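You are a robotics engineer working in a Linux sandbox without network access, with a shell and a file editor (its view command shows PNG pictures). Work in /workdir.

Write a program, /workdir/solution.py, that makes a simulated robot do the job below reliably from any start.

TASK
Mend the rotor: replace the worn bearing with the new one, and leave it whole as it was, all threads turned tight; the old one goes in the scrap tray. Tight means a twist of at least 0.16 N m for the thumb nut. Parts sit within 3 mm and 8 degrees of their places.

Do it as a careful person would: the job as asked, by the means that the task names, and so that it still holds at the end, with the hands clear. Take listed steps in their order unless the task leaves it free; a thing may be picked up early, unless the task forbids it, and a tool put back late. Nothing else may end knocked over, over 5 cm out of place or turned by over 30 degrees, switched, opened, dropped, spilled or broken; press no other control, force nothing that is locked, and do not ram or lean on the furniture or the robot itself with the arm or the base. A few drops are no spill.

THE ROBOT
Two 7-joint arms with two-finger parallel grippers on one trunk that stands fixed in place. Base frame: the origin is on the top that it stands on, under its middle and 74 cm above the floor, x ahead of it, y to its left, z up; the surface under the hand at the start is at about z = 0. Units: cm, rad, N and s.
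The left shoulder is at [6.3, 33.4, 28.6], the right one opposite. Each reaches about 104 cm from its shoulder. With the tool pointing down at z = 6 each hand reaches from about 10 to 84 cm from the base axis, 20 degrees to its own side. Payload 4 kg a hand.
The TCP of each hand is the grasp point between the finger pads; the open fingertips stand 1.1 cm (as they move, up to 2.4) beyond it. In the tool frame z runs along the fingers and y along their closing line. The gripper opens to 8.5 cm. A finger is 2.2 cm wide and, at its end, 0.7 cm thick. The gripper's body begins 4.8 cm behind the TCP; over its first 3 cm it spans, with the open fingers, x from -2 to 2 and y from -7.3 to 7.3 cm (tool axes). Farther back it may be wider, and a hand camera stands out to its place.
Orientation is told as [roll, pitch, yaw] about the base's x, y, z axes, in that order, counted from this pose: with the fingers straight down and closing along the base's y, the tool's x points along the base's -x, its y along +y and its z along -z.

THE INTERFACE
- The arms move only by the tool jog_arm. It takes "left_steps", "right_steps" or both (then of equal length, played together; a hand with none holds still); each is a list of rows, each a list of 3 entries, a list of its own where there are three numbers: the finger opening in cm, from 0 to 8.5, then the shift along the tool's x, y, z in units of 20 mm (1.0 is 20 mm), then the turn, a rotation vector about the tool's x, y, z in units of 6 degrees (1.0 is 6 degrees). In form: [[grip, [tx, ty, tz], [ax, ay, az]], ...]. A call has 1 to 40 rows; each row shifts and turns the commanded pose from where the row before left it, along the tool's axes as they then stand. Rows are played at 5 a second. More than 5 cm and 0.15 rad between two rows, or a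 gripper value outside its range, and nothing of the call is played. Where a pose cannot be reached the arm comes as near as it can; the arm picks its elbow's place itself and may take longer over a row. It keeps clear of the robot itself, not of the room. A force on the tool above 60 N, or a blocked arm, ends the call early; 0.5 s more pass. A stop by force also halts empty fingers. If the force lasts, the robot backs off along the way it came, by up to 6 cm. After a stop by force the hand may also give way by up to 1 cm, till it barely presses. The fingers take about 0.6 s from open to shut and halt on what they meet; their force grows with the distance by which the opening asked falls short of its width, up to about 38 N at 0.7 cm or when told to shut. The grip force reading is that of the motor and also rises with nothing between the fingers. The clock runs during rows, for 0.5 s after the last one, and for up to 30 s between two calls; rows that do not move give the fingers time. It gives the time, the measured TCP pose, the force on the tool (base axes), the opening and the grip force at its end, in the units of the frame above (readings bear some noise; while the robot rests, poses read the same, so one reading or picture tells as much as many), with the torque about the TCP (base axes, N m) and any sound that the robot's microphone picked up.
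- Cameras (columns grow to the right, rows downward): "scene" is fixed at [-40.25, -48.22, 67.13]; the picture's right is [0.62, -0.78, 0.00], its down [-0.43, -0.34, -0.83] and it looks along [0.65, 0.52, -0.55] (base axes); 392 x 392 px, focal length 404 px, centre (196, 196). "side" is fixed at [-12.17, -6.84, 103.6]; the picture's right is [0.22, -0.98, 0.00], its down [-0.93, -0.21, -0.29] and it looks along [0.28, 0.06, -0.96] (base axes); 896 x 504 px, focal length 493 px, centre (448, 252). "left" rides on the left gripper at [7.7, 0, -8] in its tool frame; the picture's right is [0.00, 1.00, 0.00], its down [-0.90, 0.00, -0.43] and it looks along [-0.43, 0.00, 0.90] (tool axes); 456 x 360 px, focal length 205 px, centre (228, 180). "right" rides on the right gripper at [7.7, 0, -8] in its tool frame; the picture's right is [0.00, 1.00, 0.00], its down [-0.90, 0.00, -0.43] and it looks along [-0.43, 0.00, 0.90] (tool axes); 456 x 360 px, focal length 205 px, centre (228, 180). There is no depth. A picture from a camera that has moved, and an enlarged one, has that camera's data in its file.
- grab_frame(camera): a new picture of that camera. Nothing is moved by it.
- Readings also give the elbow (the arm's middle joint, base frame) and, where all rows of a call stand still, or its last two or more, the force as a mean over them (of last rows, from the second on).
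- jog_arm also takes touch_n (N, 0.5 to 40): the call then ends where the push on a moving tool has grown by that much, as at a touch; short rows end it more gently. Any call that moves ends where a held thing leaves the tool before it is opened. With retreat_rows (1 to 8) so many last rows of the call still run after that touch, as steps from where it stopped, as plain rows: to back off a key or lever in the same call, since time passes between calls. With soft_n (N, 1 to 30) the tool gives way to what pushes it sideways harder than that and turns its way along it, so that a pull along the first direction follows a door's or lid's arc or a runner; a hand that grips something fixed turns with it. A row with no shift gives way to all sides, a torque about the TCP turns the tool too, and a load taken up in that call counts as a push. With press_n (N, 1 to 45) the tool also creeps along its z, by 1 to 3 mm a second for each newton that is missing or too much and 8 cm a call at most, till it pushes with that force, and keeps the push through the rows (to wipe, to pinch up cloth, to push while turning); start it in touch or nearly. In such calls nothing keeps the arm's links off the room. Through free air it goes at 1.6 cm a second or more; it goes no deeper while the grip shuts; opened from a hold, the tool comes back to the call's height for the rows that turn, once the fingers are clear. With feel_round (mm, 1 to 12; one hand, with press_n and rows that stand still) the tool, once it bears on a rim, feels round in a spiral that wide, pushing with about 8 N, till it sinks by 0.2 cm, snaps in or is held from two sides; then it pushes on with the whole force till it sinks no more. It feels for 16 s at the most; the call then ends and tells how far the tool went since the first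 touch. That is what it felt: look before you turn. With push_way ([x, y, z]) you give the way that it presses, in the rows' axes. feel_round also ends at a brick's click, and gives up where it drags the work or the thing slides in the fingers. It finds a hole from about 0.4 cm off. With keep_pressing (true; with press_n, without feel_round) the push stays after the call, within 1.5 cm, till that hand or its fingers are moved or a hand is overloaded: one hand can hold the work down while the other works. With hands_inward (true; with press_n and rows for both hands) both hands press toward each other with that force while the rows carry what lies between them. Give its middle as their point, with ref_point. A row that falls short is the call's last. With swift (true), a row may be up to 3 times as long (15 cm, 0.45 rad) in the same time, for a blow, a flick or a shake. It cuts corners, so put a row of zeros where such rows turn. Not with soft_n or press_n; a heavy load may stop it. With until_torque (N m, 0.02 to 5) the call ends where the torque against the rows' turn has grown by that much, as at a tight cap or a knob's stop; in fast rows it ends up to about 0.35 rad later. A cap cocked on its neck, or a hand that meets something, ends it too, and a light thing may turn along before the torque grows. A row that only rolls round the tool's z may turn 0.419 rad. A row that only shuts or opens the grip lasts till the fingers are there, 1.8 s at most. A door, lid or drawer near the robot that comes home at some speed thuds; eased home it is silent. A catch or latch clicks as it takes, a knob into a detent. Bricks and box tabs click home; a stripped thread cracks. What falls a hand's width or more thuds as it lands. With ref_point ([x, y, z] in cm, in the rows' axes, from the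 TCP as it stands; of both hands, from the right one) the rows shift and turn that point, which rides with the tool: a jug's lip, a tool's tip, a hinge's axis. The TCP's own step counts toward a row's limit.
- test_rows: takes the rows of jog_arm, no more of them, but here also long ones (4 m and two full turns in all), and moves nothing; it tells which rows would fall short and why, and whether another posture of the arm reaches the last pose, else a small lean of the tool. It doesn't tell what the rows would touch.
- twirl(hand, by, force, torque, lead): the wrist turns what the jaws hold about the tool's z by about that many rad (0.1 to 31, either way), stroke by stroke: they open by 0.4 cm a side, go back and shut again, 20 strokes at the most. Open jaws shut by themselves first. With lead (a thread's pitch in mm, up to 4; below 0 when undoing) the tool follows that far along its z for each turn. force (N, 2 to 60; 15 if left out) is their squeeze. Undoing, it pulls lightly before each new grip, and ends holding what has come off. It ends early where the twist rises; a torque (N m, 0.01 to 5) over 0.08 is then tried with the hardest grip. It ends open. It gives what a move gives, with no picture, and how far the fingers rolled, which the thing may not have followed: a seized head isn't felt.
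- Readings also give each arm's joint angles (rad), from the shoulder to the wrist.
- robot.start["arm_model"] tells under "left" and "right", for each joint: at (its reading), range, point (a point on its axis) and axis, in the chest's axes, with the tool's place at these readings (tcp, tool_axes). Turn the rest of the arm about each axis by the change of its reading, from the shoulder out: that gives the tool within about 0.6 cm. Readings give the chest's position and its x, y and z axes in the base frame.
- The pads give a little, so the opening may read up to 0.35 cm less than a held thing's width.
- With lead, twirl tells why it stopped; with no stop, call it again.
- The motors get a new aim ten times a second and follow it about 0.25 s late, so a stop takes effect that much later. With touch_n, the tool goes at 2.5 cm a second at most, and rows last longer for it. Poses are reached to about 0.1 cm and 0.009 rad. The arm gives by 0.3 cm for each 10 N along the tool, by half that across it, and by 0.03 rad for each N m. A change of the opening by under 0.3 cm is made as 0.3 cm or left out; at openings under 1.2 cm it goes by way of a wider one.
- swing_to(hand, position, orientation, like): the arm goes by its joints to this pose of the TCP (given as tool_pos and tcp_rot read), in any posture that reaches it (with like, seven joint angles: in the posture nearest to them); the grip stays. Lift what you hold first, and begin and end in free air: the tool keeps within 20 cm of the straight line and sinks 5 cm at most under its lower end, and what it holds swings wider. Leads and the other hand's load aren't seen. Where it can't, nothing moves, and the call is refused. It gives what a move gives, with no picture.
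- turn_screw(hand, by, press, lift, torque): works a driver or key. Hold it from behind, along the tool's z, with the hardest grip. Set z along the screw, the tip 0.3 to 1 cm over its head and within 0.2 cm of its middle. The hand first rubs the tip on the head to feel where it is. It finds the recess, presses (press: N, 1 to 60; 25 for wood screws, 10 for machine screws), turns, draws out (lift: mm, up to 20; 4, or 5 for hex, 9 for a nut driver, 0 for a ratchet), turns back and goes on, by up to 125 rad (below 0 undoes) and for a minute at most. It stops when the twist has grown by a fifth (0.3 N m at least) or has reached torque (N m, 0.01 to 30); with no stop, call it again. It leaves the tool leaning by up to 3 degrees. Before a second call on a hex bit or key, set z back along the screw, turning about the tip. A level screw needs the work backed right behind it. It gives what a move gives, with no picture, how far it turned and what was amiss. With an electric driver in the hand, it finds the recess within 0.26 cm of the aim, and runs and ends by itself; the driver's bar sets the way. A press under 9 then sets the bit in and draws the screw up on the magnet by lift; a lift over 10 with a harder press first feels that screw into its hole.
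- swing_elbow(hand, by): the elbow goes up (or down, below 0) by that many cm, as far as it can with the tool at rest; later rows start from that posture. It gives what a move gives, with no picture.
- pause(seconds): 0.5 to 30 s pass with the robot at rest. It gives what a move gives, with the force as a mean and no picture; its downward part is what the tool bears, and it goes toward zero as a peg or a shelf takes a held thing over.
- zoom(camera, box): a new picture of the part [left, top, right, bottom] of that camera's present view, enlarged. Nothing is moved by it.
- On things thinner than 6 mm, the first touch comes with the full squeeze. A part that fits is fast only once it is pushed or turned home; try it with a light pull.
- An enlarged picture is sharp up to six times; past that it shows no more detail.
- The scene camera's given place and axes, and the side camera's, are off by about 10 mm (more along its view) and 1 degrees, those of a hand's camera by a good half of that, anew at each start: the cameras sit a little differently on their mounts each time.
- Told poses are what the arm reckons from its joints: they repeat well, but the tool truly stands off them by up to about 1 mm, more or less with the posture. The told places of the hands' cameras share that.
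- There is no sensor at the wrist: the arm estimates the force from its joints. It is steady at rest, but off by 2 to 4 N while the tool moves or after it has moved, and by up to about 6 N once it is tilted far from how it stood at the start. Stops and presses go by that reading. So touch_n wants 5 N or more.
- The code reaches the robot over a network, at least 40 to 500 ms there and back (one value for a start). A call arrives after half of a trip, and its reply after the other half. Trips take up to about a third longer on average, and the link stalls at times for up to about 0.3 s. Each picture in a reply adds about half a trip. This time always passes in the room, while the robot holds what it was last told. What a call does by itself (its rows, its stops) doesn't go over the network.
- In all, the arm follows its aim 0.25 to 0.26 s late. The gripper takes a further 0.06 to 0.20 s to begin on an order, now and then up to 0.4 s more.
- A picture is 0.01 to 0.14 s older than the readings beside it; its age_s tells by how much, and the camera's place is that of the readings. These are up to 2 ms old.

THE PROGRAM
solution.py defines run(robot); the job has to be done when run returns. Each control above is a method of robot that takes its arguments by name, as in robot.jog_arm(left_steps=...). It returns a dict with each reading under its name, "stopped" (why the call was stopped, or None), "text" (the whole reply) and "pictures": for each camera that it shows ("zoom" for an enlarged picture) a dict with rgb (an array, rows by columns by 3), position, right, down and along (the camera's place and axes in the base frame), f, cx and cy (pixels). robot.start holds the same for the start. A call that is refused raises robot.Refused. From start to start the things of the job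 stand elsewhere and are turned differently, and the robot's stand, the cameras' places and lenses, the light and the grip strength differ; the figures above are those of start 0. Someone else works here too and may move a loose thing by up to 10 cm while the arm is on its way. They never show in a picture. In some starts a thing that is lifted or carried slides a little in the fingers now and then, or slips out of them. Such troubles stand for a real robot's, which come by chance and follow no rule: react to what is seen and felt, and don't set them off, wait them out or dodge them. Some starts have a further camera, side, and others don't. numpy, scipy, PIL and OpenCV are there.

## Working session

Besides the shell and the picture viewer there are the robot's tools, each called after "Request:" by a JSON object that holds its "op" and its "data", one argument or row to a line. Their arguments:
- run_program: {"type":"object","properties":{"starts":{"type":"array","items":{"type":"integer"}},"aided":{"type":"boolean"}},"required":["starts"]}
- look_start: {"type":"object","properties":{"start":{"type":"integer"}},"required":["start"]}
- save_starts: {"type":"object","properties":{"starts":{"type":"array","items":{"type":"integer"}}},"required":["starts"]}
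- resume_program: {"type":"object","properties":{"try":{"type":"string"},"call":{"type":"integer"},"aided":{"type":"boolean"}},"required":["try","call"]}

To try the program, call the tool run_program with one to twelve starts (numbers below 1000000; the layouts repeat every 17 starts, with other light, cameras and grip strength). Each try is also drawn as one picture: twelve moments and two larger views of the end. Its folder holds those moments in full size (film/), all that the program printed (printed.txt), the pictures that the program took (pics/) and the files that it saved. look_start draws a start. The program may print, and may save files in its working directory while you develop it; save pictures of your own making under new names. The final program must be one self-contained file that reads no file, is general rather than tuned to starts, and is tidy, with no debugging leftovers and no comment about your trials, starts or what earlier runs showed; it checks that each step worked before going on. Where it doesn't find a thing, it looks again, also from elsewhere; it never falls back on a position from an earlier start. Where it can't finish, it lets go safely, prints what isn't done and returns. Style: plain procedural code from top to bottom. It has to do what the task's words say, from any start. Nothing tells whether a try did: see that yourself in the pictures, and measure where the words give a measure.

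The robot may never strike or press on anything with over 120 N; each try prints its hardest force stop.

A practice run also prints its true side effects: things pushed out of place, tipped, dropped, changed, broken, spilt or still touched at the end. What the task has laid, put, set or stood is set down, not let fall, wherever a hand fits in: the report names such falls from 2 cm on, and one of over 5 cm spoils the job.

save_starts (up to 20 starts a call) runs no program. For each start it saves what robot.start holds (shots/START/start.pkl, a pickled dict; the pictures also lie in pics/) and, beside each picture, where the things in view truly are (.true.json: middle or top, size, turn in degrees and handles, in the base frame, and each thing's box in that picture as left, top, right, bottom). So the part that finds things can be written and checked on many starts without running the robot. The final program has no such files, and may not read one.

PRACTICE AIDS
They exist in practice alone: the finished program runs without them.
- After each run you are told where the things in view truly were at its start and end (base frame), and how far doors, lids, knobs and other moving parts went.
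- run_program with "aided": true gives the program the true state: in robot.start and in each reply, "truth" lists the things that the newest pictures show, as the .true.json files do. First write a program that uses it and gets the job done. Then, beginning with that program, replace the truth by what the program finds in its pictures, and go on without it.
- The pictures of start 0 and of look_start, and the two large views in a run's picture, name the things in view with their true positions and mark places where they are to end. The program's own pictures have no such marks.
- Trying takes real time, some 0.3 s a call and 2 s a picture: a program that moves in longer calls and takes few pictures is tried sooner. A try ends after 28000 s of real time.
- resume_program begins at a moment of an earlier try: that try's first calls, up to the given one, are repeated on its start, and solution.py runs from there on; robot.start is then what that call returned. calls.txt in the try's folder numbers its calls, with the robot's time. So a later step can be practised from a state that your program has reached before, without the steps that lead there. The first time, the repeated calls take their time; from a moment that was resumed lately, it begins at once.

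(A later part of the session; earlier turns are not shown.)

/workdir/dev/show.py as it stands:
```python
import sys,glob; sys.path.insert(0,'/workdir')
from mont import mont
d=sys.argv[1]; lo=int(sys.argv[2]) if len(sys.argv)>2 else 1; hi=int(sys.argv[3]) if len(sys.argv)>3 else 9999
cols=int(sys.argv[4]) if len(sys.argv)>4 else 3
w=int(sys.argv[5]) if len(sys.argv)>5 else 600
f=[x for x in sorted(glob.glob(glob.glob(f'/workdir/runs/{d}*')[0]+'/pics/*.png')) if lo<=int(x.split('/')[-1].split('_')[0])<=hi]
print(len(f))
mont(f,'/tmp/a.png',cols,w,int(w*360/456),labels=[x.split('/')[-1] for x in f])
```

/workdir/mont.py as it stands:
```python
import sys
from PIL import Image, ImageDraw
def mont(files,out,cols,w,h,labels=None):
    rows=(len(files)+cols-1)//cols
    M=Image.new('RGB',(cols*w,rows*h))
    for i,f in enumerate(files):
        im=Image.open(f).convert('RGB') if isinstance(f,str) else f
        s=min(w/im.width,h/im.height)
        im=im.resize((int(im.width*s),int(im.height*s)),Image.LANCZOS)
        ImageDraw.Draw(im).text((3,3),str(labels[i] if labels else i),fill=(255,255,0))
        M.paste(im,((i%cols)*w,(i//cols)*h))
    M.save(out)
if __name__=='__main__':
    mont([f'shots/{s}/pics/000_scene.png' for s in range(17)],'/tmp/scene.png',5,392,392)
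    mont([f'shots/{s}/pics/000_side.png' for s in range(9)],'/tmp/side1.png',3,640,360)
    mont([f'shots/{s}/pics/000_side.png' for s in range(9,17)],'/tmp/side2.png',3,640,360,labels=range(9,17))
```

```bash
cd /workdir; grep -n 'new bearing' runs/025_start132/log.txt | cut -c1-250 | head -70; awk '/carry\(new bearing/{f=1} f' runs/025_start132/log.txt | cut -c1-220 | head -90
```

```text
37:  71.3 #52     locate(new bearing, [[ 22.04 -21.33   1.2 ],[ 22.58 -21.84   1.2 ],[ 22.63 -21.67   1.2 ]])
38:  78.3 #57       find_face(<view right>, new bearing, [ 22.04 -21.33   1.2 ], 13) -> [ 21.93 -21.26   1.2 ] 
53:  89.1 #69       approach(<hold new bearing t-30 a0 s0>, [ 9.85 -0.    4.7 ], <(24,)>, [rotor]) -> 165.00 q=[ 1.5   0.43  0.01  1.63  0.43  0.82 -1.07]
54:  89.1 #69     choose_hold(new bearing, <place [ 9.85 -0.    4.7 ] 0.0>, [rotor]) -> <hold new bearing t-30 a0 s0> 
229: 516.3 #303  carry(new bearing, mount)
230: 516.3 #303    take(new bearing)
231: 516.3 #303      pick(new bearing)
232: 516.3 #304          approach(<hold new bearing t-30 a0 s0>, [ 21.93 -21.26   1.2 ], <(24,)>, [new bearing]) -> 270.00 q=[ 1.15  0.81 -0.21  0.85  0.16  1.48 -0.79]
233: 516.3 #304        choose_hold(new bearing, <place [ 21.93 -21.26   1.2 ] 0.0>, [new bearing]) -> <hold new bearing t-30 a0 s0> 
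234: 525.2 #308        approach(<hold new bearing t-30 a0 s0>, [ 21.93 -21.26   1.2 ], <(24,)>, [new bearing], 3.20) -> 270.00 q=[ 1.3   0.63  0.34  2.28  0.15  0.71 -2.68]
235: 525.2 #309        find_face(<view right>, new bearing, [ 21.93 -21.26   1.2 ], 1.50) -> [ 22.03 -21.37   2.2 ] 
236: 533.5 #313        grip(<hold new bearing t-30 a0 s0>) -> False p=[ 22.09 -20.71   3.87] F=[ 1.5  4.1 -0.6] M=[-0.64  0.11 -0.08] w=5.47 g=0.0 
237: 533.5 #313        locate(new bearing, [[ 21.93 -21.26   1.2 ]], 0)
239: 541.5 #319          find_face(<view right>, new bearing, [ 21.93 -21.26   1.2 ], 13) -> [ 21.22 -21.5    1.2 ] 
240: 541.5 #319      pick(new bearing)
241: 541.5 #320          approach(<hold new bearing t-30 a0 s0>, [ 21.22 -21.5    1.2 ], <(24,)>, [new bearing]) -> 270.00 q=[ 0.7  -0.14 -0.04  2.22 -0.    1.06 -2.31]
242: 541.5 #320        choose_hold(new bearing, <place [ 21.22 -21.5    1.2 ] 0.0>, [new bearing]) -> <hold new bearing t-30 a0 s0> 
243: 547.1 #323        approach(<hold new bearing t-30 a0 s0>, [ 21.22 -21.5    1.2 ], <(24,)>, [new bearing], 3.20) -> 270.00 q=[ 1.14  0.61  0.1   2.29  0.29  0.73 -2.88]
244: 547.1 #324        find_face(<view right>, new bearing, [ 21.22 -21.5    1.2 ], 1.50) -> [ 21.24 -21.49   2.2 ] 
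245: 555.2 #328        grip(<hold new bearing t-30 a0 s0>) -> False p=[ 21.2  -20.74   3.83] F=[-0.4  3.2  0. ] M=[-0.44  0.02 -0.03] w=5.52 g=0.1 
246: 555.2 #328        locate(new bearing, [[ 21.22 -21.5    1.2 ]], 0)
248: 563.0 #334          find_face(<view right>, new bearing, [ 21.22 -21.5    1.2 ], 13) -> [ 22.06 -21.69   1.2 ] 
249: 563.0 #334      pick(new bearing)
250: 563.0 #335          approach(<hold new bearing t-30 a0 s0>, [ 22.06 -21.69   1.2 ], <(24,)>, [new bearing]) -> 270.00 q=[ 0.76 -0.16  0.    2.23  0.    1.07 -2.32]
251: 563.0 #335        choose_hold(new bearing, <place [ 22.06 -21.69   1.2 ] 0.0>, [new bearing]) -> <hold new bearing t-30 a0 s0> 
252: 568.1 #338        approach(<hold new bearing t-30 a0 s0>, [ 22.06 -21.69   1.2 ], <(24,)>, [new bearing], 3.20) -> 270.00 q=[ 1.08  0.61  0.06  2.29  0.34  0.74 -2.91]
253: 568.1 #339        find_face(<view right>, new bearing, [ 22.06 -21.69   1.2 ], 1.50) -> [ 22.05 -21.7    2.21] 
254: 576.3 #343        grip(<hold new bearing t-30 a0 s0>) -> False p=[ 22.19 -20.91   3.85] F=[ 0.3  4.8 -1.3] M=[-0.73  0.09  0.01] w=5.52 g=0.0 
255: 576.3 #343        locate(new bearing, [[ 22.06 -21.69   1.2 ]], 0)
257: 584.1 #349          find_face(<view right>, new bearing, [ 22.06 -21.69   1.2 ], 13) -> [ 22.06 -21.87   1.2 ] 
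258: 584.1 #349      pick(new bearing)
259: 584.1 #350          approach(<hold new bearing t-30 a0 s0>, [ 22.06 -21.87   1.2 ], <(24,)>, [new bearing]) -> 270.00 q=[ 0.74 -0.15  0.01  2.22  0.    1.06 -2.3 ]
260: 584.1 #350        choose_hold(new bearing, <place [ 22.06 -21.87   1.2 ] 0.0>, [new bearing]) -> <hold new bearing t-30 a0 s0> 
261: 589.2 #353        approach(<hold new bearing t-30 a0 s0>, [ 22.06 -21.87   1.2 ], <(24,)>, [new bearing], 3.20) -> 270.00 q=[ 1.07  0.61  0.05  2.29  0.35  0.73 -2.91]
262: 589.2 #354        find_face(<view right>, new bearing, [ 22.06 -21.87   1.2 ], 1.50) -> [ 22.04 -21.88   2.19] 
263: 597.5 #358        grip(<hold new bearing t-30 a0 s0>) -> False p=[ 22.1  -21.19   3.77] F=[ 0.5  5.3 -1. ] M=[-0.73  0.   -0.08] w=5.52 g=0.1 
264: 597.5 #358        locate(new bearing, [[ 22.06 -21.87   1.2 ]], 0)
266: 605.3 #364          find_face(<view right>, new bearing, [ 22.06 -21.87   1.2 ], 13) -> [ 21.12 -22.09   1.2 ] 
267: 605.3 #364      pick(new bearing)
268: 605.3 #365          approach(<hold new bearing t-30 a0 s0>, [ 21.12 -22.09   1.2 ], <(24,)>, [new bearing]) -> 270.00 q=[ 0.74 -0.15  0.02  2.23  0.01  1.06 -2.29]
269: 605.3 #365        choose_hold(new bearing, <place [ 21.12 -22.09   1.2 ] 0.0>, [new bearing]) -> <hold new bearing t-30 a0 s0> 
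270: 610.2 #368        approach(<hold new bearing t-30 a0 s0>, [ 21.12 -22.09   1.2 ], <(24,)>, [new bearing], 3.20) -> 270.00 q=[ 1.09  0.61  0.04  2.31  0.35  0.73 -2.94]
271: 610.2 #369        find_face(<view right>, new bearing, [ 21.12 -22.09   1.2 ], 1.50) -> [ 21.15 -22.07   2.19] 
272: 618.7 #373        grip(<hold new bearing t-30 a0 s0>) -> False p=[ 21.26 -21.37   3.82] F=[ 1.1  4.2 -0.9] M=[-0.63  0.19 -0.03] w=5.47 g=0.1 
273: 618.7 #373        locate(new bearing, [[ 21.12 -22.09   1.2 ]], 0)
275: 626.5 #379          find_face(<view right>, new bearing, [ 21.12 -22.09   1.2 ], 13) -> [ 20.84 -22.2    1.2 ] 
276: 626.5 #379      pick(new bearing)
277: 626.5 #380          approach(<hold new bearing t-30 a0 s0>, [ 20.84 -22.2    1.2 ], <(24,)>, [new bearing]) -> 270.00 q=[ 0.74 -0.17  0.    2.24  0.    1.07 -2.31]
278: 626.5 #380        choose_hold(new bearing, <place [ 20.84 -22.2    1.2 ] 0.0>, [new bearing]) -> <hold new bearing t-30 a0 s0> 
279: 631.4 #383        approach(<hold new bearing t-30 a0 s0>, [ 20.84 -22.2    1.2 ], <(24,)>, [new bearing], 3.20) -> 270.00 q=[ 1.09  0.6   0.03  2.32  0.35  0.72 -2.96]
280: 631.4 #384        find_face(<view right>, new bearing, [ 20.84 -22.2    1.2 ], 1.50) -> [ 20.86 -22.25   2.19] 
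281: 639.4 #388        grip(<hold new bearing t-30 a0 s0>) -> False p=[ 20.83 -21.49   3.84] F=[ 1.8  5.6 -1.1] M=[-0.87  0.18 -0.16] w=5.52 g=0.1 
282: 639.4 #388        locate(new bearing, [[ 20.84 -22.2    1.2 ]], 0)
283: 645.4 #393          find_face(<view right>, new bearing, [ 20.84 -22.2    1.2 ], 13) -> [ 21.02 -22.41   1.2 ] 
291: 645.4 #393  new bearing 
 516.3 #303  carry(new bearing, mount)
 516.3 #303    take(new bearing)
 516.3 #303      pick(new bearing)
 516.3 #304          approach(<hold new bearing t-30 a0 s0>, [ 21.93 -21.26   1.2 ], <(24,)>, [new bearing]) -> 270.00 q=[ 1.15  0.81 -0.21  0.85  0.16  1.48 -0.79]
 516.3 #304        choose_hold(new bearing, <place [ 21.93 -21.26   1.2 ] 0.0>, [new bearing]) -> <hold new bearing t-30 a0 s0> 
 525.2 #308        approach(<hold new bearing t-30 a0 s0>, [ 21.93 -21.26   1.2 ], <(24,)>, [new bearing], 3.20) -> 270.00 q=[ 1.3   0.63  0.34  2.28  0.15  0.71 -2.68]
 525.2 #309        find_face(<view right>, new bearing, [ 21.93 -21.26   1.2 ], 1.50) -> [ 22.03 -21.37   2.2 ] 
 533.5 #313        grip(<hold new bearing t-30 a0 s0>) -> False p=[ 22.09 -20.71   3.87] F=[ 1.5  4.1 -0.6] M=[-0.64  0.11 -0.08] w=5.47 g=0.0 
 533.5 #313        locate(new bearing, [[ 21.93 -21.26   1.2 ]], 0)
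 540.4 #317             elbow [3.71, -39.19, 70.1] -> [1.78, -37.2, 70.19] dp [0.03 0.01 0.06] dt 2.2 [ 1.12 -0.16  0.33  2.23  0.06  1.06 -2.4 ] [ 0.7  -0.14 -0.04  2.22 -0.    1.06 -2.31] []
 541.5 #319          find_face(<view right>, new bearing, [ 21.93 -21.26   1.2 ], 13) -> [ 21.22 -21.5    1.2 ] 
 541.5 #319      pick(new bearing)
 541.5 #320          approach(<hold new bearing t-30 a0 s0>, [ 21.22 -21.5    1.2 ], <(24,)>, [new bearing]) -> 270.00 q=[ 0.7  -0.14 -0.04  2.22 -0.    1.06 -2.31]
 541.5 #320        choose_hold(new bearing, <place [ 21.22 -21.5    1.2 ] 0.0>, [new bearing]) -> <hold new bearing t-30 a0 s0> 
 547.1 #323        approach(<hold new bearing t-30 a0 s0>, [ 21.22 -21.5    1.2 ], <(24,)>, [new bearing], 3.20) -> 270.00 q=[ 1.14  0.61  0.1   2.29  0.29  0.73 -2.88]
 547.1 #324        find_face(<view right>, new bearing, [ 21.22 -21.5    1.2 ], 1.50) -> [ 21.24 -21.49   2.2 ] 
 555.2 #328        grip(<hold new bearing t-30 a0 s0>) -> False p=[ 21.2  -20.74   3.83] F=[-0.4  3.2  0. ] M=[-0.44  0.02 -0.03] w=5.52 g=0.1 
 555.2 #328        locate(new bearing, [[ 21.22 -21.5    1.2 ]], 0)
 561.9 #332             elbow [4.3, -40.6, 69.89] -> [1.61, -37.89, 70.1] dp [-0.03 -0.    0.05] dt 2.5 [ 1.27 -0.19  0.43  2.24  0.09  1.07 -2.46] [ 0.76 -0.16  0.    2.23 -0.    1.07 -2.32] []
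 563.0 #334          find_face(<view right>, new bearing, [ 21.22 -21.5    1.2 ], 13) -> [ 22.06 -21.69   1.2 ] 
 563.0 #334      pick(new bearing)
 563.0 #335          approach(<hold new bearing t-30 a0 s0>, [ 22.06 -21.69   1.2 ], <(24,)>, [new bearing]) -> 270.00 q=[ 0.76 -0.16  0.    2.23  0.    1.07 -2.32]
 563.0 #335        choose_hold(new bearing, <place [ 22.06 -21.69   1.2 ] 0.0>, [new bearing]) -> <hold new bearing t-30 a0 s0> 
 568.1 #338        approach(<hold new bearing t-30 a0 s0>, [ 22.06 -21.69   1.2 ], <(24,)>, [new bearing], 3.20) -> 270.00 q=[ 1.08  0.61  0.06  2.29  0.34  0.74 -2.91]
 568.1 #339        find_face(<view right>, new bearing, [ 22.06 -21.69   1.2 ], 1.50) -> [ 22.05 -21.7    2.21] 
 576.3 #343        grip(<hold new bearing t-30 a0 s0>) -> False p=[ 22.19 -20.91   3.85] F=[ 0.3  4.8 -1.3] M=[-0.73  0.09  0.01] w=5.52 g=0.0 
 576.3 #343        locate(new bearing, [[ 22.06 -21.69   1.2 ]], 0)
 583.0 #347             elbow [3.92, -39.5, 70.09] -> [1.79, -37.49, 70.2] dp [0.01 0.02 0.04] dt 2.4 [ 1.17 -0.17  0.38  2.23  0.07  1.06 -2.4 ] [ 0.74 -0.15  0.01  2.22  0.    1.06 -2.3 ] []
 584.1 #349          find_face(<view right>, new bearing, [ 22.06 -21.69   1.2 ], 13) -> [ 22.06 -21.87   1.2 ] 
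 584.1 #349      pick(new bearing)
 584.1 #350          approach(<hold new bearing t-30 a0 s0>, [ 22.06 -21.87   1.2 ], <(24,)>, [new bearing]) -> 270.00 q=[ 0.74 -0.15  0.01  2.22  0.    1.06 -2.3 ]
 584.1 #350        choose_hold(new bearing, <place [ 22.06 -21.87   1.2 ] 0.0>, [new bearing]) -> <hold new bearing t-30 a0 s0> 
 589.2 #353        approach(<hold new bearing t-30 a0 s0>, [ 22.06 -21.87   1.2 ], <(24,)>, [new bearing], 3.20) -> 270.00 q=[ 1.07  0.61  0.05  2.29  0.35  0.73 -2.91]
 589.2 #354        find_face(<view right>, new bearing, [ 22.06 -21.87   1.2 ], 1.50) -> [ 22.04 -21.88   2.19] 
 597.5 #358        grip(<hold new bearing t-30 a0 s0>) -> False p=[ 22.1  -21.19   3.77] F=[ 0.5  5.3 -1. ] M=[-0.73  0.   -0.08] w=5.52 g=0.1 
 597.5 #358        locate(new bearing, [[ 22.06 -21.87   1.2 ]], 0)
 604.2 #362             elbow [3.71, -39.69, 70.09] -> [1.71, -37.62, 70.2] dp [ 0.01 -0.04  0.01] dt 2.4 [ 1.16 -0.17  0.38  2.23  0.07  1.06 -2.4 ] [ 0.74 -0.15  0.02  2.23  0.01  1.06 -2.29] []
 605.3 #364          find_face(<view right>, new bearing, [ 22.06 -21.87   1.2 ], 13) -> [ 21.12 -22.09   1.2 ] 
 605.3 #364      pick(new bearing)
 605.3 #365          approach(<hold new bearing t-30 a0 s0>, [ 21.12 -22.09   1.2 ], <(24,)>, [new bearing]) -> 270.00 q=[ 0.74 -0.15  0.02  2.23  0.01  1.06 -2.29]
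 605.3 #365        choose_hold(new bearing, <place [ 21.12 -22.09   1.2 ] 0.0>, [new bearing]) -> <hold new bearing t-30 a0 s0> 
 610.2 #368        approach(<hold new bearing t-30 a0 s0>, [ 21.12 -22.09   1.2 ], <(24,)>, [new bearing], 3.20) -> 270.00 q=[ 1.09  0.61  0.04  2.31  0.35  0.73 -2.94]
 610.2 #369        find_face(<view right>, new bearing, [ 21.12 -22.09   1.2 ], 1.50) -> [ 21.15 -22.07   2.19] 
 618.7 #373        grip(<hold new bearing t-30 a0 s0>) -> False p=[ 21.26 -21.37   3.82] F=[ 1.1  4.2 -0.9] M=[-0.63  0.19 -0.03] w=5.47 g=0.1 
 618.7 #373        locate(new bearing, [[ 21.12 -22.09   1.2 ]], 0)
 625.4 #377             elbow [3.8, -40.9, 69.91] -> [1.21, -38.07, 70.1] dp [ 0.    0.05 -0.05] dt 2.5 [ 1.23 -0.2   0.41  2.25  0.09  1.07 -2.44] [ 0.74 -0.17  0.    2.24  0.    1.07 -2.31] []
 626.5 #379          find_face(<view right>, new bearing, [ 21.12 -22.09   1.2 ], 13) -> [ 20.84 -22.2    1.2 ] 
 626.5 #379      pick(new bearing)
 626.5 #380          approach(<hold new bearing t-30 a0 s0>, [ 20.84 -22.2    1.2 ], <(24,)>, [new bearing]) -> 270.00 q=[ 0.74 -0.17  0.    2.24  0.    1.07 -2.31]
 626.5 #380        choose_hold(new bearing, <place [ 20.84 -22.2    1.2 ] 0.0>, [new bearing]) -> <hold new bearing t-30 a0 s0> 
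 631.4 #383        approach(<hold new bearing t-30 a0 s0>, [ 20.84 -22.2    1.2 ], <(24,)>, [new bearing], 3.20) -> 270.00 q=[ 1.09  0.6   0.03  2.32  0.35  0.72 -2.96]
 631.4 #384        find_face(<view right>, new bearing, [ 20.84 -22.2    1.2 ], 1.50) -> [ 20.86 -22.25   2.19] 
 639.4 #388        grip(<hold new bearing t-30 a0 s0>) -> False p=[ 20.83 -21.49   3.84] F=[ 1.8  5.6 -1.1] M=[-0.87  0.18 -0.16] w=5.52 g=0.1 
 639.4 #388        locate(new bearing, [[ 20.84 -22.2    1.2 ]], 0)
 645.4 #393          find_face(<view right>, new bearing, [ 20.84 -22.2    1.2 ], 13) -> [ 21.02 -22.41   1.2 ] 
 645.4 #393  END real 1850 cpu 31
 645.4 #393  thumb nut 
 645.4 #393  rinse arm 
 645.4 #393  slide ring 
 645.4 #393  spacer 
 645.4 #393  wash arm 
 645.4 #393  worn bearing 
 645.4 #393  new bearing 
 645.4 #393  scrap tray 
```

```bash
cd /workdir && tail -32 runs/025_start122/log.txt | cut -c1-220; echo; grep -n 'worn\|tray' runs/025_start131/log.txt | cut -c1-220 | tail -40
```

```text
1507.6 #914    grip(<hold thumb nut t-40 a0 s0>) -> True p=[ 10.86 -23.98  14.94] F=[ 0.8  1.2 -2.5] M=[-0.21  0.26  0.13] w=3.31 g=30.7 
1509.2 #915    turn_hand([ 10.47 -24.88  13.9 ], -113.59, -121.59, still=2) -> -121.59 p=[ 10.98 -24.05  14.93] F=[ 0.5  0.6 -2. ] M=[-0.16  0.12 -0.13] w=3.31 g=30.4  q=[ 0.96  0.63 -0.35  1.88 -1.03  0.39  1.83]
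1510.5 #916    let_go() -> None Mz=-0.03 thumb nut: 
1512.1 #917    grip(<hold thumb nut t-40 a0 s0>) -> True p=[ 10.98 -24.05  14.93] F=[ 0.   1.5 -2.3] M=[-0.15  0.24 -0.06] w=3.31 g=30.8 
1513.7 #918    turn_hand([ 10.47 -24.88  13.9 ], -121.59, -129.59, still=2) -> -129.59 p=[ 11.1  -24.12  14.92] F=[-0.3  1.1 -2.8] M=[-0.19  0.    0.09] w=3.31 g=30.8  q=[ 0.96  0.66 -0.31  1.79 -0.9   0.54  1.83]
1514.8 #919    let_go() -> None Mz=0.07 thumb nut: 
1516.0 #920    grip(<hold thumb nut t-40 a0 s0>) -> True p=[ 11.09 -24.15  15.  ] F=[ 0.   0.2 -2.6] M=[-0.04  0.04  0.02] w=3.31 g=30.5 
1517.7 #921    turn_hand([ 10.47 -24.88  13.9 ], -129.59, -137.59, still=2) -> -137.59 p=[ 11.19 -24.22  14.99] F=[ 1.1  0.7 -1.9] M=[-0.11  0.15  0.44] w=3.31 g=30.7  q=[ 0.97  0.7  -0.28  1.7  -0.81  0.68  1.85]
1519.0 #922    let_go() -> None Mz=0.25 thumb nut: 
1520.2 #923    grip(<hold thumb nut t-40 a0 s0>) -> True p=[ 11.17 -24.25  14.94] F=[-1.   1.2 -1.6] M=[-0.09  0.06  0.09] w=3.31 g=30.4 
1521.9 #924    turn_hand([ 10.47 -24.88  13.9 ], -137.59, -145.59, still=2) -> -145.59 p=[ 11.24 -24.32  14.94] F=[ 2.1  1.5 -1.3] M=[-0.25  0.18  0.34] w=3.31 g=30.4  q=[ 0.96  0.74 -0.28  1.59 -0.72  0.81  1.89]
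1522.9 #925    let_go() -> None Mz=0.36 thumb nut: 
1524.5 #926    grip(<hold thumb nut t-40 a0 s0>) -> True p=[ 11.23 -24.37  14.99] F=[ 1.   0.2 -0.6] M=[-0.04  0.14  0.3 ] w=3.31 g=30.9 
1526.2 #927    turn_hand([ 10.47 -24.88  13.9 ], -145.59, -153.59, still=2) -> -153.59 p=[ 11.3  -24.47  14.96] F=[-0.3 -1.2 -0.5] M=[0.07 0.07 0.43] w=3.28 g=30.9  q=[ 0.96  0.8  -0.28  1.48 -0.64  0.94  1.92]
1527.4 #928    let_go() -> None Mz=0.02 thumb nut: 
1529.2 #929    grip(<hold thumb nut t-40 a0 s0>) -> True p=[ 11.27 -24.47  14.96] F=[-0.2 -1.6 -1. ] M=[0.07 0.13 0.11] w=3.28 g=30.8 
1530.8 #930    turn_hand([ 10.47 -24.88  13.9 ], -153.59, -161.59, still=2) -> -161.59 p=[ 11.33 -24.58  14.93] F=[ 0.  -2.4 -1.1] M=[-0.16  0.17  0.18] w=3.28 g=30.5  q=[ 0.99  0.85 -0.26  1.37 -0.58  1.07  1.96]
1531.9 #931    let_go() -> None Mz=0.22 thumb nut: 
1533.7 #932    grip(<hold thumb nut t-40 a0 s0>) -> True p=[ 11.36 -24.59  15.01] F=[ 0.6 -0.3 -1.1] M=[-0.02  0.07  0.29] w=3.28 g=31.1 
1535.3 #933    turn_hand([ 10.47 -24.88  13.9 ], -161.59, -169.59, still=2) -> -169.59 p=[ 11.52 -24.65  14.99] F=[ 1.8  0.7 -0.7] M=[0.2  0.11 0.92] w=3.31 g=30.7  q=[ 1.    0.9  -0.26  1.24 -0.51  1.21  1.98]
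1536.4 #934    let_go() -> None Mz=0.06 thumb nut: 
1536.4 #934  check_rotor()
1540.6 #940    find_face(<view left>, thumb nut, [ 10.47 -24.88  13.9 ], 1.00) -> [ 10.52 -24.8   14.83] 
1540.6 #940  END real 4739 cpu 74
1540.6 #940  thumb nut 
1540.6 #940  rinse arm 
1540.6 #940  slide ring 
1540.6 #940  spacer 
1540.6 #940  wash arm 
1540.6 #940  worn bearing 
1540.6 #940  new bearing 
1540.6 #940  scrap tray 

38:  59.0 #56     locate(scrap tray, [[31.35 32.94  2.6 ],[31.61 32.47  2.6 ],[32.05 33.08  2.6 ]])
39:  67.6 #62       find_tray(<view right>, [31.35 32.94  2.6 ]) -> <place [31.95 32.54  2.6 ] 32.0> 
49:  67.6 #67       approach(<hold worn bearing t-30 a0 s0>, [ 3.44 17.84  4.7 ], <(24,)>, [rotor]) -> 165.00 q=[ 1.4   0.45  0.21  1.61 -0.07  0.67 -0.07]
50:  67.6 #67     choose_hold(worn bearing, <place [ 3.44 17.84  4.7 ] 0.0>, [rotor]) -> <hold worn bearing t-30 a0 s0> 
136: 181.4 #184        let_go() -> None Mz=0.15 scrap tray: 
141: 192.3 #190        let_go() -> None Mz=0.07 scrap tray: 
146: 202.5 #196        let_go() -> None Mz=-0.01 scrap tray: 
151: 213.3 #202        let_go() -> None Mz=-0.04 scrap tray: 
156: 223.6 #208        let_go() -> None Mz=0.13 scrap tray: 
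161: 234.0 #214        let_go() -> None Mz=0.22 scrap tray: 
166: 244.2 #220        let_go() -> None Mz=0.15 scrap tray: 
171: 254.8 #226        let_go() -> None Mz=0.0 scrap tray: 
176: 265.2 #232        let_go() -> None Mz=0.13 scrap tray: 
181: 275.4 #238        let_go() -> None Mz=0.03 scrap tray: 
186: 285.3 #244        let_go() -> None Mz=0.04 scrap tray: 
191: 296.8 #251        let_go() -> None Mz=0.09 scrap tray: 
196: 307.2 #257        let_go() -> None Mz=0.08 scrap tray: 
201: 318.5 #263        let_go() -> None Mz=0.08 scrap tray: 
275: 506.5 #381  carry(worn bearing, scrap)
276: 506.5 #381    take(worn bearing)
277: 506.5 #381      pick(worn bearing)
278: 506.5 #382          approach(<hold worn bearing t-30 a0 s0>, [ 3.44 17.84  4.7 ], <(24,)>, [rotor]) -> 165.00 q=[ 1.41  0.53  0.21  1.53 -0.12  1.09 -0.64]
279: 506.5 #382        choose_hold(worn bearing, <place [ 3.44 17.84  4.7 ] 0.0>, [rotor]) -> <hold worn bearing t-30 a0 s0> 
281: 515.7 #388        approach(<hold worn bearing t-30 a0 s0>, [ 3.44 17.84  4.7 ], <(24,)>, [rotor], 3.20) -> 165.00 q=[ 1.16  0.74 -0.22  1.7  -0.56  0.78  1.98]
282: 519.8 #391        grip(<hold worn bearing t-30 a0 s0>) -> True p=[ 4.05 17.74  6.17] F=[-0.9  1.   3.7] M=[-0.52 -0.03  0.15] w=4.2 g=29.8 
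284: 525.8 #392      locate(scrap tray, [[31.95 32.54  2.6 ]])
286: 533.6 #398        find_tray(<view right>, [31.95 32.54  2.6 ]) -> <place [31.95 32.54  2.6 ] 30.0> 
287: 533.6 #399        approach(<hold worn bearing t-30 a0 s0>, [31.95 32.54  1.6 ], <(24,)>, []) -> 30.00 q=[ 1.28  0.38 -0.01  1.76  0.27  0.51 -0.44]
288: 533.6 #399      choose_hold(worn bearing, <place [31.95 32.54  1.6 ] 0.0>, []) -> <hold worn bearing t-30 a0 s0> 
289: 536.9 #402      approach(<hold worn bearing t-30 a0 s0>, [31.95 32.54  1.6 ], <(24,)>, [], 3.30) -> 30.00 q=[ 1.51  0.96  0.29  1.3   0.27  0.56 -1.07]
291: 541.5 #405      let_go() -> None Mz=-0.26 worn bearing: 
292: 543.3 #406      locate(scrap tray, [[31.93 32.6   1.2 ]])
293: 545.6 #410        find_tray(<view right>, [31.93 32.6   1.2 ]) -> <place [31.93 32.4   2.6 ] 32.0> 
294: 545.6 #410      find_face(<view right>, worn bearing, [31.93 32.4   1.6 ], 5) -> [31.98 32.35  1.6 ] 
585:1042.8 #734  worn bearing 
587:1042.8 #734  scrap tray 
```

View /workdir/runs/025_start132/film.png

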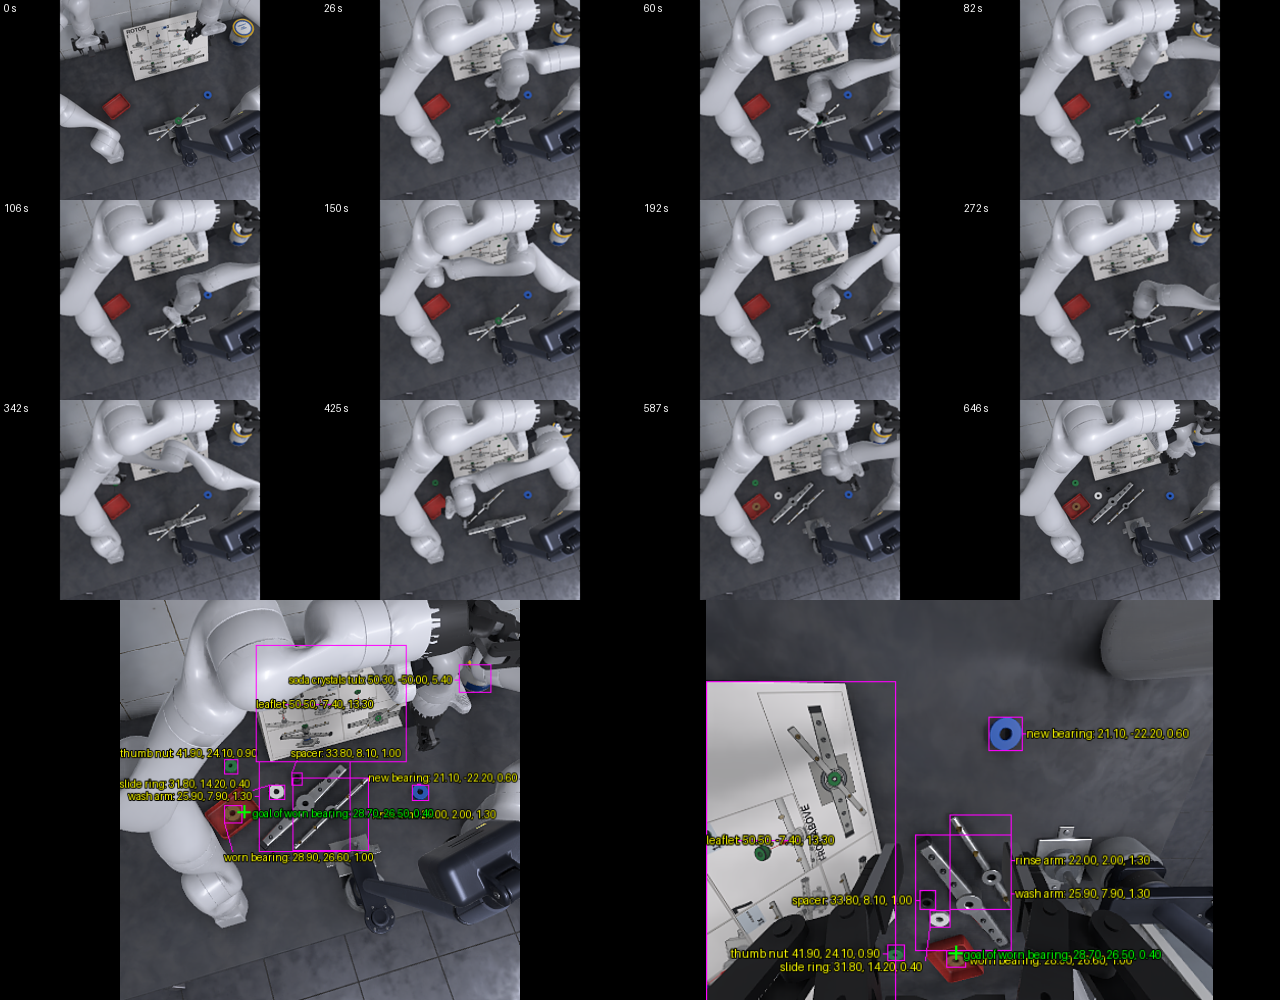

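```bash
cd /workdir && cat dev/ld.py; ls runs/025_start132/pics | tail -30; ls runs/025_start122/pics | tail -6; grep -h 'find_face' runs/02[45]_start*/log.txt | wc -l; python3 - <<'E'
import re,glob
for f in sorted(glob.glob('/workdir/runs/02[45]_start*/log.txt')+glob.glob('/workdir/runs/019_start*/log.txt')):
    for l in open(f):
        m=re.search(r'find_face\(<view (\w+)>, ([a-z ]+), \[([^\]]*)\], ([\d.]+)\) -> \[([^\]]*)\]',l)
        if m:
            g=[float(x) for x in m[3].split()]; r=[float(x) for x in m[5].split()]
            if abs(g[2]-r[2])>0.02: print(f.split('/')[-2], l.strip()[:160])
E
```

```text
import pickle, json, glob, re, sys
import numpy as np
from PIL import Image
sys.path.insert(0,'/workdir')
for n in ('a_head','b_see','c_plan','d_job'): exec(open(f'/workdir/src/{n}.py').read())
np.set_printoptions(precision=2,suppress=True,linewidth=200)
def ldjob(run):
    d=pickle.load(open(f'/workdir/runs/{run}/job.pkl','rb')); return SimpleNamespace(**d)
def ldview(job,run,num):
    f=glob.glob(f'/workdir/runs/{run}/pics/{num:03d}_*.png')[0] if isinstance(num,int) else num
    p=json.load(open(f[:-4]+'.json')); p['rgb']=np.array(Image.open(f).convert('RGB'))
    cam=f[:-4].split('_')[-1]
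    return make_view(job,p,job.hand if cam=='zoom' else cam)
305_right.json
305_right.png
332_right.json
332_right.png
348_right.json
348_right.png
354_zoom.json
354_zoom.png
365_right.json
365_right.png
370_zoom.json
370_zoom.png
381_right.json
381_right.png
386_zoom.json
386_zoom.png
396_right.json
396_right.png
402_zoom.json
402_zoom.png
412_right.json
412_right.png
417_zoom.json
417_zoom.png
428_right.json
428_right.png
433_zoom.json
433_zoom.png
442_right.json
442_right.png
716_zoom.json
716_zoom.png
742_zoom.json
742_zoom.png
753_zoom.json
753_zoom.png
595
019_start73 22.9 #15     find_face(<view left>, thumb nut, [ 9.35 -4.67 13.9 ], 1.50) -> [ 9.32 -5.95 15.34]
019_start76 14.9 #9      find_face(<view left>, thumb nut, [ 9.98 -4.95 13.9 ], 1.50) -> [ 9.28 -4.98 16.03]
019_start76 34.2 #25     find_face(<view left>, thumb nut, [ 9.69 -4.95 13.9 ], 1.00) -> [ 9.88 -4.86 14.61]
019_start77 25.0 #20     find_face(<view left>, thumb nut, [15.17  0.02 13.9 ], 1.50) -> [15.58  0.26 15.8 ]
019_start77 28.5 #24     find_face(<view left>, thumb nut, [15.17  0.02 13.9 ], 1.00) -> [15.43  0.22 14.5 ]
019_start77 31.9 #29     find_face(<view left>, thumb nut, [15.17  0.02 13.9 ], 1.00) -> [15.53  0.23 14.44]
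019_start78 12.2 #8      find_face(<view right>, thumb nut, [ 9.25  5.09 13.9 ], 1.50) -> [ 8.88  5.06 15.35]
019_start78 35.5 #29     find_face(<view right>, thumb nut, [ 9.85  4.94 13.9 ], 1.00) -> [10.25  4.82 14.58]
019_start80 21.6 #40     find_face(<view right>, thumb nut, [ 2.88 17.64 13.9 ], 1.50) -> [ 3.04 18.78 15.61]
019_start80 710.9 #494        find_face(<view right>, rinse arm, [ 3.31 17.89 18.76], 1.00) -> [ 3.39 18.02 18.18]
019_start81 38.4 #26     find_face(<view right>, thumb nut, [ 9.85  0.05 13.9 ], 1.00) -> [ 9.69  0.13 13.2 ]
019_start84 22.9 #20     find_face(<view left>, thumb nut, [10.16 -5.12 13.9 ], 1.50) -> [10.74 -4.93 15.75]
019_start84 29.2 #29     find_face(<view left>, thumb nut, [10.23 -5.09 13.9 ], 1.00) -> [10.48 -5.01 14.32]
019_start88 1088.4 #693    find_face(<view left>, thumb nut, [ 10.47 -24.86  13.9 ], 1.00) -> [ 10.55 -24.85  15.37]
024_start102 26.8 #24     find_face(<view left>, thumb nut, [ 9.73 -4.93 13.9 ], 1.00) -> [ 9.76 -4.87 13.1 ]
024_start104 21.6 #11     find_face(<view left>, thumb nut, [10.23 -4.93 13.9 ], 1.50) -> [ 9.58 -4.85 16.07]
024_start104 40.4 #27     find_face(<view left>, thumb nut, [ 9.86 -4.98 13.9 ], 1.00) -> [10.18 -4.97 14.57]
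024_start105 19.6 #15     find_face(<view left>, thumb nut, [  9.35 -24.86  13.9 ], 1.50) -> [ 10.2  -25.45  16.37]
024_start94 26.6 #24     find_face(<view left>, thumb nut, [15.26  0.14 13.9 ], 1.00) -> [15.09  0.01 12.65]
024_start95 555.4 #473        find_face(<view right>, thumb nut, [29.78 -3.25  1.7 ], 1.50) -> [29.44 -2.83  2.37]
024_start95 564.9 #481        find_face(<view right>, thumb nut, [ 9.75  4.86 18.55], 1.00) -> [10.19  4.95 17.81]
024_start96 600.7 #387        find_face(<view left>, slide ring, [ 9.96 -5.   17.95], 1.00) -> [10.07 -5.09 18.48]
024_start97 18.1 #14     find_face(<view right>, thumb nut, [ 3.72 17.35 13.9 ], 1.50) -> [ 2.86 17.97 15.52]
024_start97 31.4 #29     find_face(<view right>, thumb nut, [ 3.43 17.83 13.9 ], 1.00) -> [ 3.75 17.75 14.44]
024_start99 10.6 #8      find_face(<view left>, thumb nut, [10.58 -4.78 13.9 ], 1.50) -> [10.05 -4.74 15.85]
024_start99 25.7 #24     find_face(<view left>, thumb nut, [ 9.79 -4.94 13.9 ], 1.00) -> [10.14 -4.94 14.57]
024_start99 29.0 #29     find_face(<view left>, thumb nut, [ 9.8  -4.94 13.9 ], 1.00) -> [10.15 -4.8  14.34]
025_start109 13.0 #8      find_face(<view right>, thumb nut, [10.05  4.41 13.9 ], 1.50) -> [ 9.67  4.4  15.56]
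025_start110 11.4 #8      find_face(<view left>, thumb nut, [10.25 -4.65 13.9 ], 1.50) -> [ 9.72 -4.57 15.63]
025_start114 29.1 #24     find_face(<view right>, thumb nut, [ 3.42 17.8  13.9 ], 1.00) -> [ 2.98 17.81 12.37]
025_start122 20.9 #15     find_face(<view left>, thumb nut, [ 10.66 -25.47  13.9 ], 1.50) -> [ 10.89 -24.28  16.38]
025_start122 1007.1 #646        find_face(<view left>, thumb nut, [ 30.48 -16.96   1.7 ], 1.50) -> [ 30.42 -16.94   2.39]
025_start122 1540.6 #940    find_face(<view left>, thumb nut, [ 10.47 -24.88  13.9 ], 1.00) -> [ 10.52 -24.8   14.83]
025_start131 14.3 #8      find_face(<view right>, thumb nut, [ 3.52 17.17 13.9 ], 1.50) -> [ 3.06 17.14 15.41]
025_start132 13.4 #8      find_face(<view right>, thumb nut, [10.55 -0.46 13.9 ], 1.50) -> [10.07 -0.32 15.45]
025_start132 66.3 #47     find_face(<view right>, thumb nut, [ 9.81 -0.04 13.9 ], 1.00) -> [ 9.11 -0.24 15.35]
025_start132 71.3 #52     find_face(<view right>, thumb nut, [ 9.83 -0.01 13.9 ], 1.00) -> [ 9.06 -0.31 15.12]
025_start132 525.2 #309        find_face(<view right>, new bearing, [ 21.93 -21.26   1.2 ], 1.50) -> [ 22.03 -21.37   2.2 ]
025_start132 547.1 #324        find_face(<view right>, new bearing, [ 21.22 -21.5    1.2 ], 1.50) -> [ 21.24 -21.49   2.2 ]
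025_start132 568.1 #339        find_face(<view right>, new bearing, [ 22.06 -21.69   1.2 ], 1.50) -> [ 22.05 -21.7    2.21]
025_start132 589.2 #354        find_face(<view right>, new bearing, [ 22.06 -21.87   1.2 ], 1.50) -> [ 22.04 -21.88   2.19]
025_start132 610.2 #369        find_face(<view right>, new bearing, [ 21.12 -22.09   1.2 ], 1.50) -> [ 21.15 -22.07   2.19]
025_start132 631.4 #384        find_face(<view right>, new bearing, [ 20.84 -22.2    1.2 ], 1.50) -> [ 20.86 -22.25   2.19]
```

```bash
cd /workdir && grep -h 'end survey' runs/02[45]_start*/log.txt | cut -c1-140 | paste <(ls -d runs/02[45]_start*) - ; head -36 runs/025_start132/log.txt | cut -c1-230; cat runs/025_start132/pics/354_zoom.json; python3 dev/show.py 025_start132 0 440 8 1600 2>&1 | tail -2
```

```text
runs/024_start100	  60.8 #51     end survey -> None S=[9.92 4.95 0.  ]  fault=[ 0.12 -0.23 -0.56 -0.19 -0.56 -0.47] rinse -64.5  wash 89.5 
runs/024_start101	  66.8 #52     end survey -> None S=[10.25 -4.98  0.  ]  fault=[-0.51  0.04  0.48  0.52 -0.2   0.04] rinse -64.5  wash -90.0 
runs/024_start102	  51.5 #51     end survey -> None S=[ 9.75 -4.93  0.  ]  fault=[-0.28 -0.04 -0.9   1.75 -0.57 -0.88] rinse -65.0  wash -90.0 
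runs/024_start103	  52.9 #53     end survey -> None S=[ 9.78 -5.    0.  ]  fault=[ 0.04  0.2  -0.17  0.45  0.71  0.12] rinse -65.0  wash 90.0 
runs/024_start104	  70.5 #54     end survey -> None S=[ 9.85 -4.99  0.  ]  fault=[-0.23 -0.14  0.62  0.81  0.4   0.31] rinse -65.0  wash -90.0 
runs/024_start105	  54.8 #44     end survey -> None S=[ 10.39 -24.94   0.  ]  fault=[ 0.11  0.51  1.09 -0.77 -0.38 -0.55] rinse -19.5  wash -45.0 
runs/024_start94	  49.8 #51     end survey -> None S=[15.26  0.09  0.  ]  fault=[ 0.12  0.75 -1.29  0.72  0.14 -0.49] rinse -65.0  wash 89.5 
runs/024_start95	  46.7 #102    end survey -> None S=[9.76 4.9  0.  ]  fault=[-0.32 -0.25 -0.18 -0.18  0.28 -0.15] rinse -65.0  wash 89.5 
runs/024_start96	  58.3 #51     end survey -> None S=[ 9.88 -5.07  0.  ]  fault=[ 0.46  0.09 -0.16  0.18 -0.78  0.13] rinse -64.5  wash -90.0 
runs/024_start97	  52.8 #51     end survey -> None S=[ 3.42 17.83  0.  ]  fault=[ 0.18 -0.14  0.74  0.29  1.1   0.01] rinse 47.5  wash 46.0 
runs/024_start98	  57.3 #52     end survey -> None S=[9.79 0.04 0.  ]  fault=[-0.49  0.1  -0.33 -0.57  0.82  0.24] rinse -64.5  wash 90.0 
runs/024_start99	  50.3 #51     end survey -> None S=[ 9.79 -4.97  0.  ]  fault=[-0.38 -0.39  0.71  1.43  0.41  0.26] rinse -65.0  wash -90.0 
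runs/025_start106	  55.0 #52     end survey -> None S=[ 9.82 -5.01  0.  ]  fault=[-0.08 -0.43 -0.32 -0.49 -0.41 -0.44] rinse -64.5  wash -89.5 
runs/025_start107	  69.3 #51     end survey -> None S=[ 9.82 -4.91  0.  ]  fault=[ 0.24  0.4  -0.69 -0.65  0.04 -0.34] rinse -65.0  wash 89.5 
runs/025_start108	  49.5 #51     end survey -> None S=[15.26  9.97  0.  ]  fault=[-0.1   0.2   0.34  0.2  -0.89 -0.19] rinse -64.5  wash 90.0 
runs/025_start109	  56.3 #51     end survey -> None S=[9.86 4.98 0.  ]  fault=[ 0.17 -0.39  0.55 -0.58  1.28  0.24] rinse -65.0  wash 90.0 
runs/025_start110	  52.2 #52     end survey -> None S=[ 9.77 -4.96  0.  ]  fault=[-0.38 -0.35  0.35  0.35  0.22 -0.72] rinse -64.5  wash -89.5 
runs/025_start111	  54.4 #52     end survey -> None S=[15.25 -0.02  0.  ]  fault=[ 0.07  0.11 -0.64  0.58  0.89  0.46] rinse -65.0  wash 90.0 
runs/025_start114	  55.5 #51     end survey -> None S=[ 3.4  17.81  0.  ]  fault=[ 0.37 -0.31 -1.76  0.33  0.79  1.01] rinse 47.5  wash 45.5 
runs/025_start115	  74.4 #53     end survey -> None S=[9.73 0.03 0.  ]  fault=[-0.13 -0.23 -0.37  0.25 -0.04  0.56] rinse -64.5  wash -89.5 
runs/025_start118	  80.2 #68     end survey -> None S=[10.24 -5.03  0.  ]  fault=[ 0.42 -0.19 -0.18  0.78  0.08  0.09] rinse -65.0  wash 89.5 
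runs/025_start122	  49.0 #38     end survey -> None S=[ 10.47 -24.88   0.  ]  fault=[ 0.34 -0.24  1.    0.71 -0.19  0.33] rinse -20.0  wash -45.0 
runs/025_start131	  53.4 #51     end survey -> None S=[ 3.44 17.84  0.  ]  fault=[ 0.33 -0.14  0.23 -0.78  0.8   0.21] rinse 47.5  wash 46.0 
runs/025_start132	  71.3 #52     end survey -> None S=[ 9.85 -0.    0.  ]  fault=[ 0.4  -0.76 -0.93 -1.04  0.36  0.69] rinse -64.5  wash -89.5 
   0.0 #0    hand_cost(left) -> 52.48 
   0.0 #0    hand_cost(right) -> 51.75 
   0.0 #0    change_hands(right)
   0.0 #0      stand_aside()
   7.7 #2    survey()
  13.4 #8      find_face(<view right>, thumb nut, [10.55 -0.46 13.9 ], 1.50) -> [10.07 -0.32 15.45] 
  13.4 #8      fit_camera([1]) -> None 
  20.8 #14     find_face(<view right>, thumb nut, [10.48 -0.43 13.9 ], 1.50) -> [ 9.4 -0.7 13.9] 
  20.8 #14     fit_camera([2]) -> None 
  29.1 #20     find_face(<view right>, thumb nut, [ 9.8  -0.02 13.9 ], 1.50) -> [ 9.83  0.02 13.9 ] 
  29.1 #20     fit_camera([3]) -> None 
  29.1 #20     update_map() -> None 
  34.5 #23     approach(<hold thumb nut t0 a0 s0>, [ 9.81 -0.01 16.9 ], [-36.21 -51.21 -21.21 -66.21  -6.21], [rotor], 0) -> -21.21 q=[ 1.06  0.27 -0.48  2.05  0.16  0.86 -1.99]
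  34.5 #24     find_face(<view right>, thumb nut, [ 9.81 -0.01 13.9 ], 1.00) -> [ 9.77 -0.05 13.9 ] 
  34.5 #24     fit_camera([4]) -> None 
  39.5 #28     approach(<hold thumb nut t0 a0 s0>, [ 6.09  1.44 14.3 ], -21.21, [rotor], 0) -> -21.21 q=[ 1.19  0.35 -0.47  2.05  0.22  0.79 -2.17]
  39.5 #29     find_face(<view right>, thumb nut, [ 9.81 -0.01 13.9 ], 1.00) -> [ 9.85  0.06 13.9 ] 
  39.5 #29     fit_camera([5]) -> None 
  48.1 #33          elbow [14.1, -25.0, 69.11] -> [8.01, -24.71, 69.78] dp [0.   0.03 0.04] dt 2.9 [ 0.84  0.28 -0.75  2.01  0.24  0.93 -0.78] [ 1.4   0.21 -0.07  2.03  0.02  0.91 -0.53] []
  49.2 #34     approach(<hold thumb nut t0 a0 s0>, [ 9.81 -0.01 16.9 ], [ 83.79  68.79  98.79  53.79 113.79], [rotor], 0) -> 53.79 q=[ 1.4   0.24 -0.07  2.06  0.02  0.85 -0.53]
  49.2 #35     find_face(<view right>, thumb nut, [ 9.81 -0.01 13.9 ], 1.00) -> [ 9.84 -0.   13.9 ] 
  49.2 #35     fit_camera([6]) -> None 
  54.3 #39     approach(<hold thumb nut t0 a0 s0>, [12.17  3.22 14.3 ], 53.79, [rotor], 0) -> 53.79 q=[ 1.38  0.34 -0.02  2.    0.01  0.79 -0.47]
  54.3 #40     find_face(<view right>, thumb nut, [ 9.81 -0.   13.9 ], 1.00) -> [10.51  0.82 13.9 ] 
  54.3 #40     fit_camera([7]) -> None 
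  65.2 #45          elbow [12.19, -25.09, 69.5] -> [7.91, -24.8, 69.79] dp [ 0.   -0.03  0.06] dt 2.3 [ 0.96  0.25 -0.58  2.02  0.17  0.91  1.92] [ 1.4   0.2  -0.06  2.03  0.02  0.91  2.08] []
  66.3 #46     approach(<hold thumb nut t0 a0 s0>, [ 9.81 -0.04 16.9 ], [203.79 188.79 218.79 173.79 233.79], [rotor], 0) -> 203.79 q=[ 1.4   0.23 -0.07  2.06  0.03  0.85  2.07]
  66.3 #47     find_face(<view right>, thumb nut, [ 9.81 -0.04 13.9 ], 1.00) -> [ 9.11 -0.24 15.35] 
  66.3 #47     fit_camera([8]) -> None S=[ 9.83 -0.01] [-5 -5] [1 0] [-4 -1] [-13   4] [22 -4] [-7 -6] [26 30] [11  7]
  71.3 #51     approach(<hold thumb nut t0 a0 s0>, [ 9.81 -0.04 14.3 ], 203.79, [rotor], 0) -> 203.79 q=[ 1.38  0.28 -0.08  2.1   0.03  0.76  2.08]
  71.3 #52     find_face(<view right>, thumb nut, [ 9.83 -0.01 13.9 ], 1.00) -> [ 9.06 -0.31 15.12] 
  71.3 #52     fit_camera([9]) -> None S=[ 9.85 -0.  ] [-6 -3] [-1 -1] [-5 -1] [-8  0] [16 -3] [-4 -2] [42 52] [3 3] [12  4]
  71.3 #52     arm_yaw([<view right>,<view right>,<view right>], rinse arm, [ 9.85 -0.   12.1 ]) -> -64.50 
  71.3 #52     arm_yaw([<view right>,<view right>,<view right>], wash arm, [ 9.85 -0.    7.3 ]) -> -89.50 
  71.3 #52     end survey -> None S=[ 9.85 -0.    0.  ]  fault=[ 0.4  -0.76 -0.93 -1.04  0.36  0.69] rinse -64.5  wash -89.5 
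  71.3 #52   plan()
{"position": [22.11, -23.31, 16.84], "right": [-1.0, -0.0057, -0.0014], "down": [-0.0056, 0.9965, -0.0834], "along": [0.0019, -0.0833, -0.9966], "f": 613.9, "cx": 222.0, "cy": 48.0, "age_s": 0.036}33
```

View /tmp/a.png

```text
read_image /tmp/a.png failed: ret.returncode=1, ret.stderr=b'convert: the picture is 12800x6315 pixels; each side may be at most 4096\n'
```

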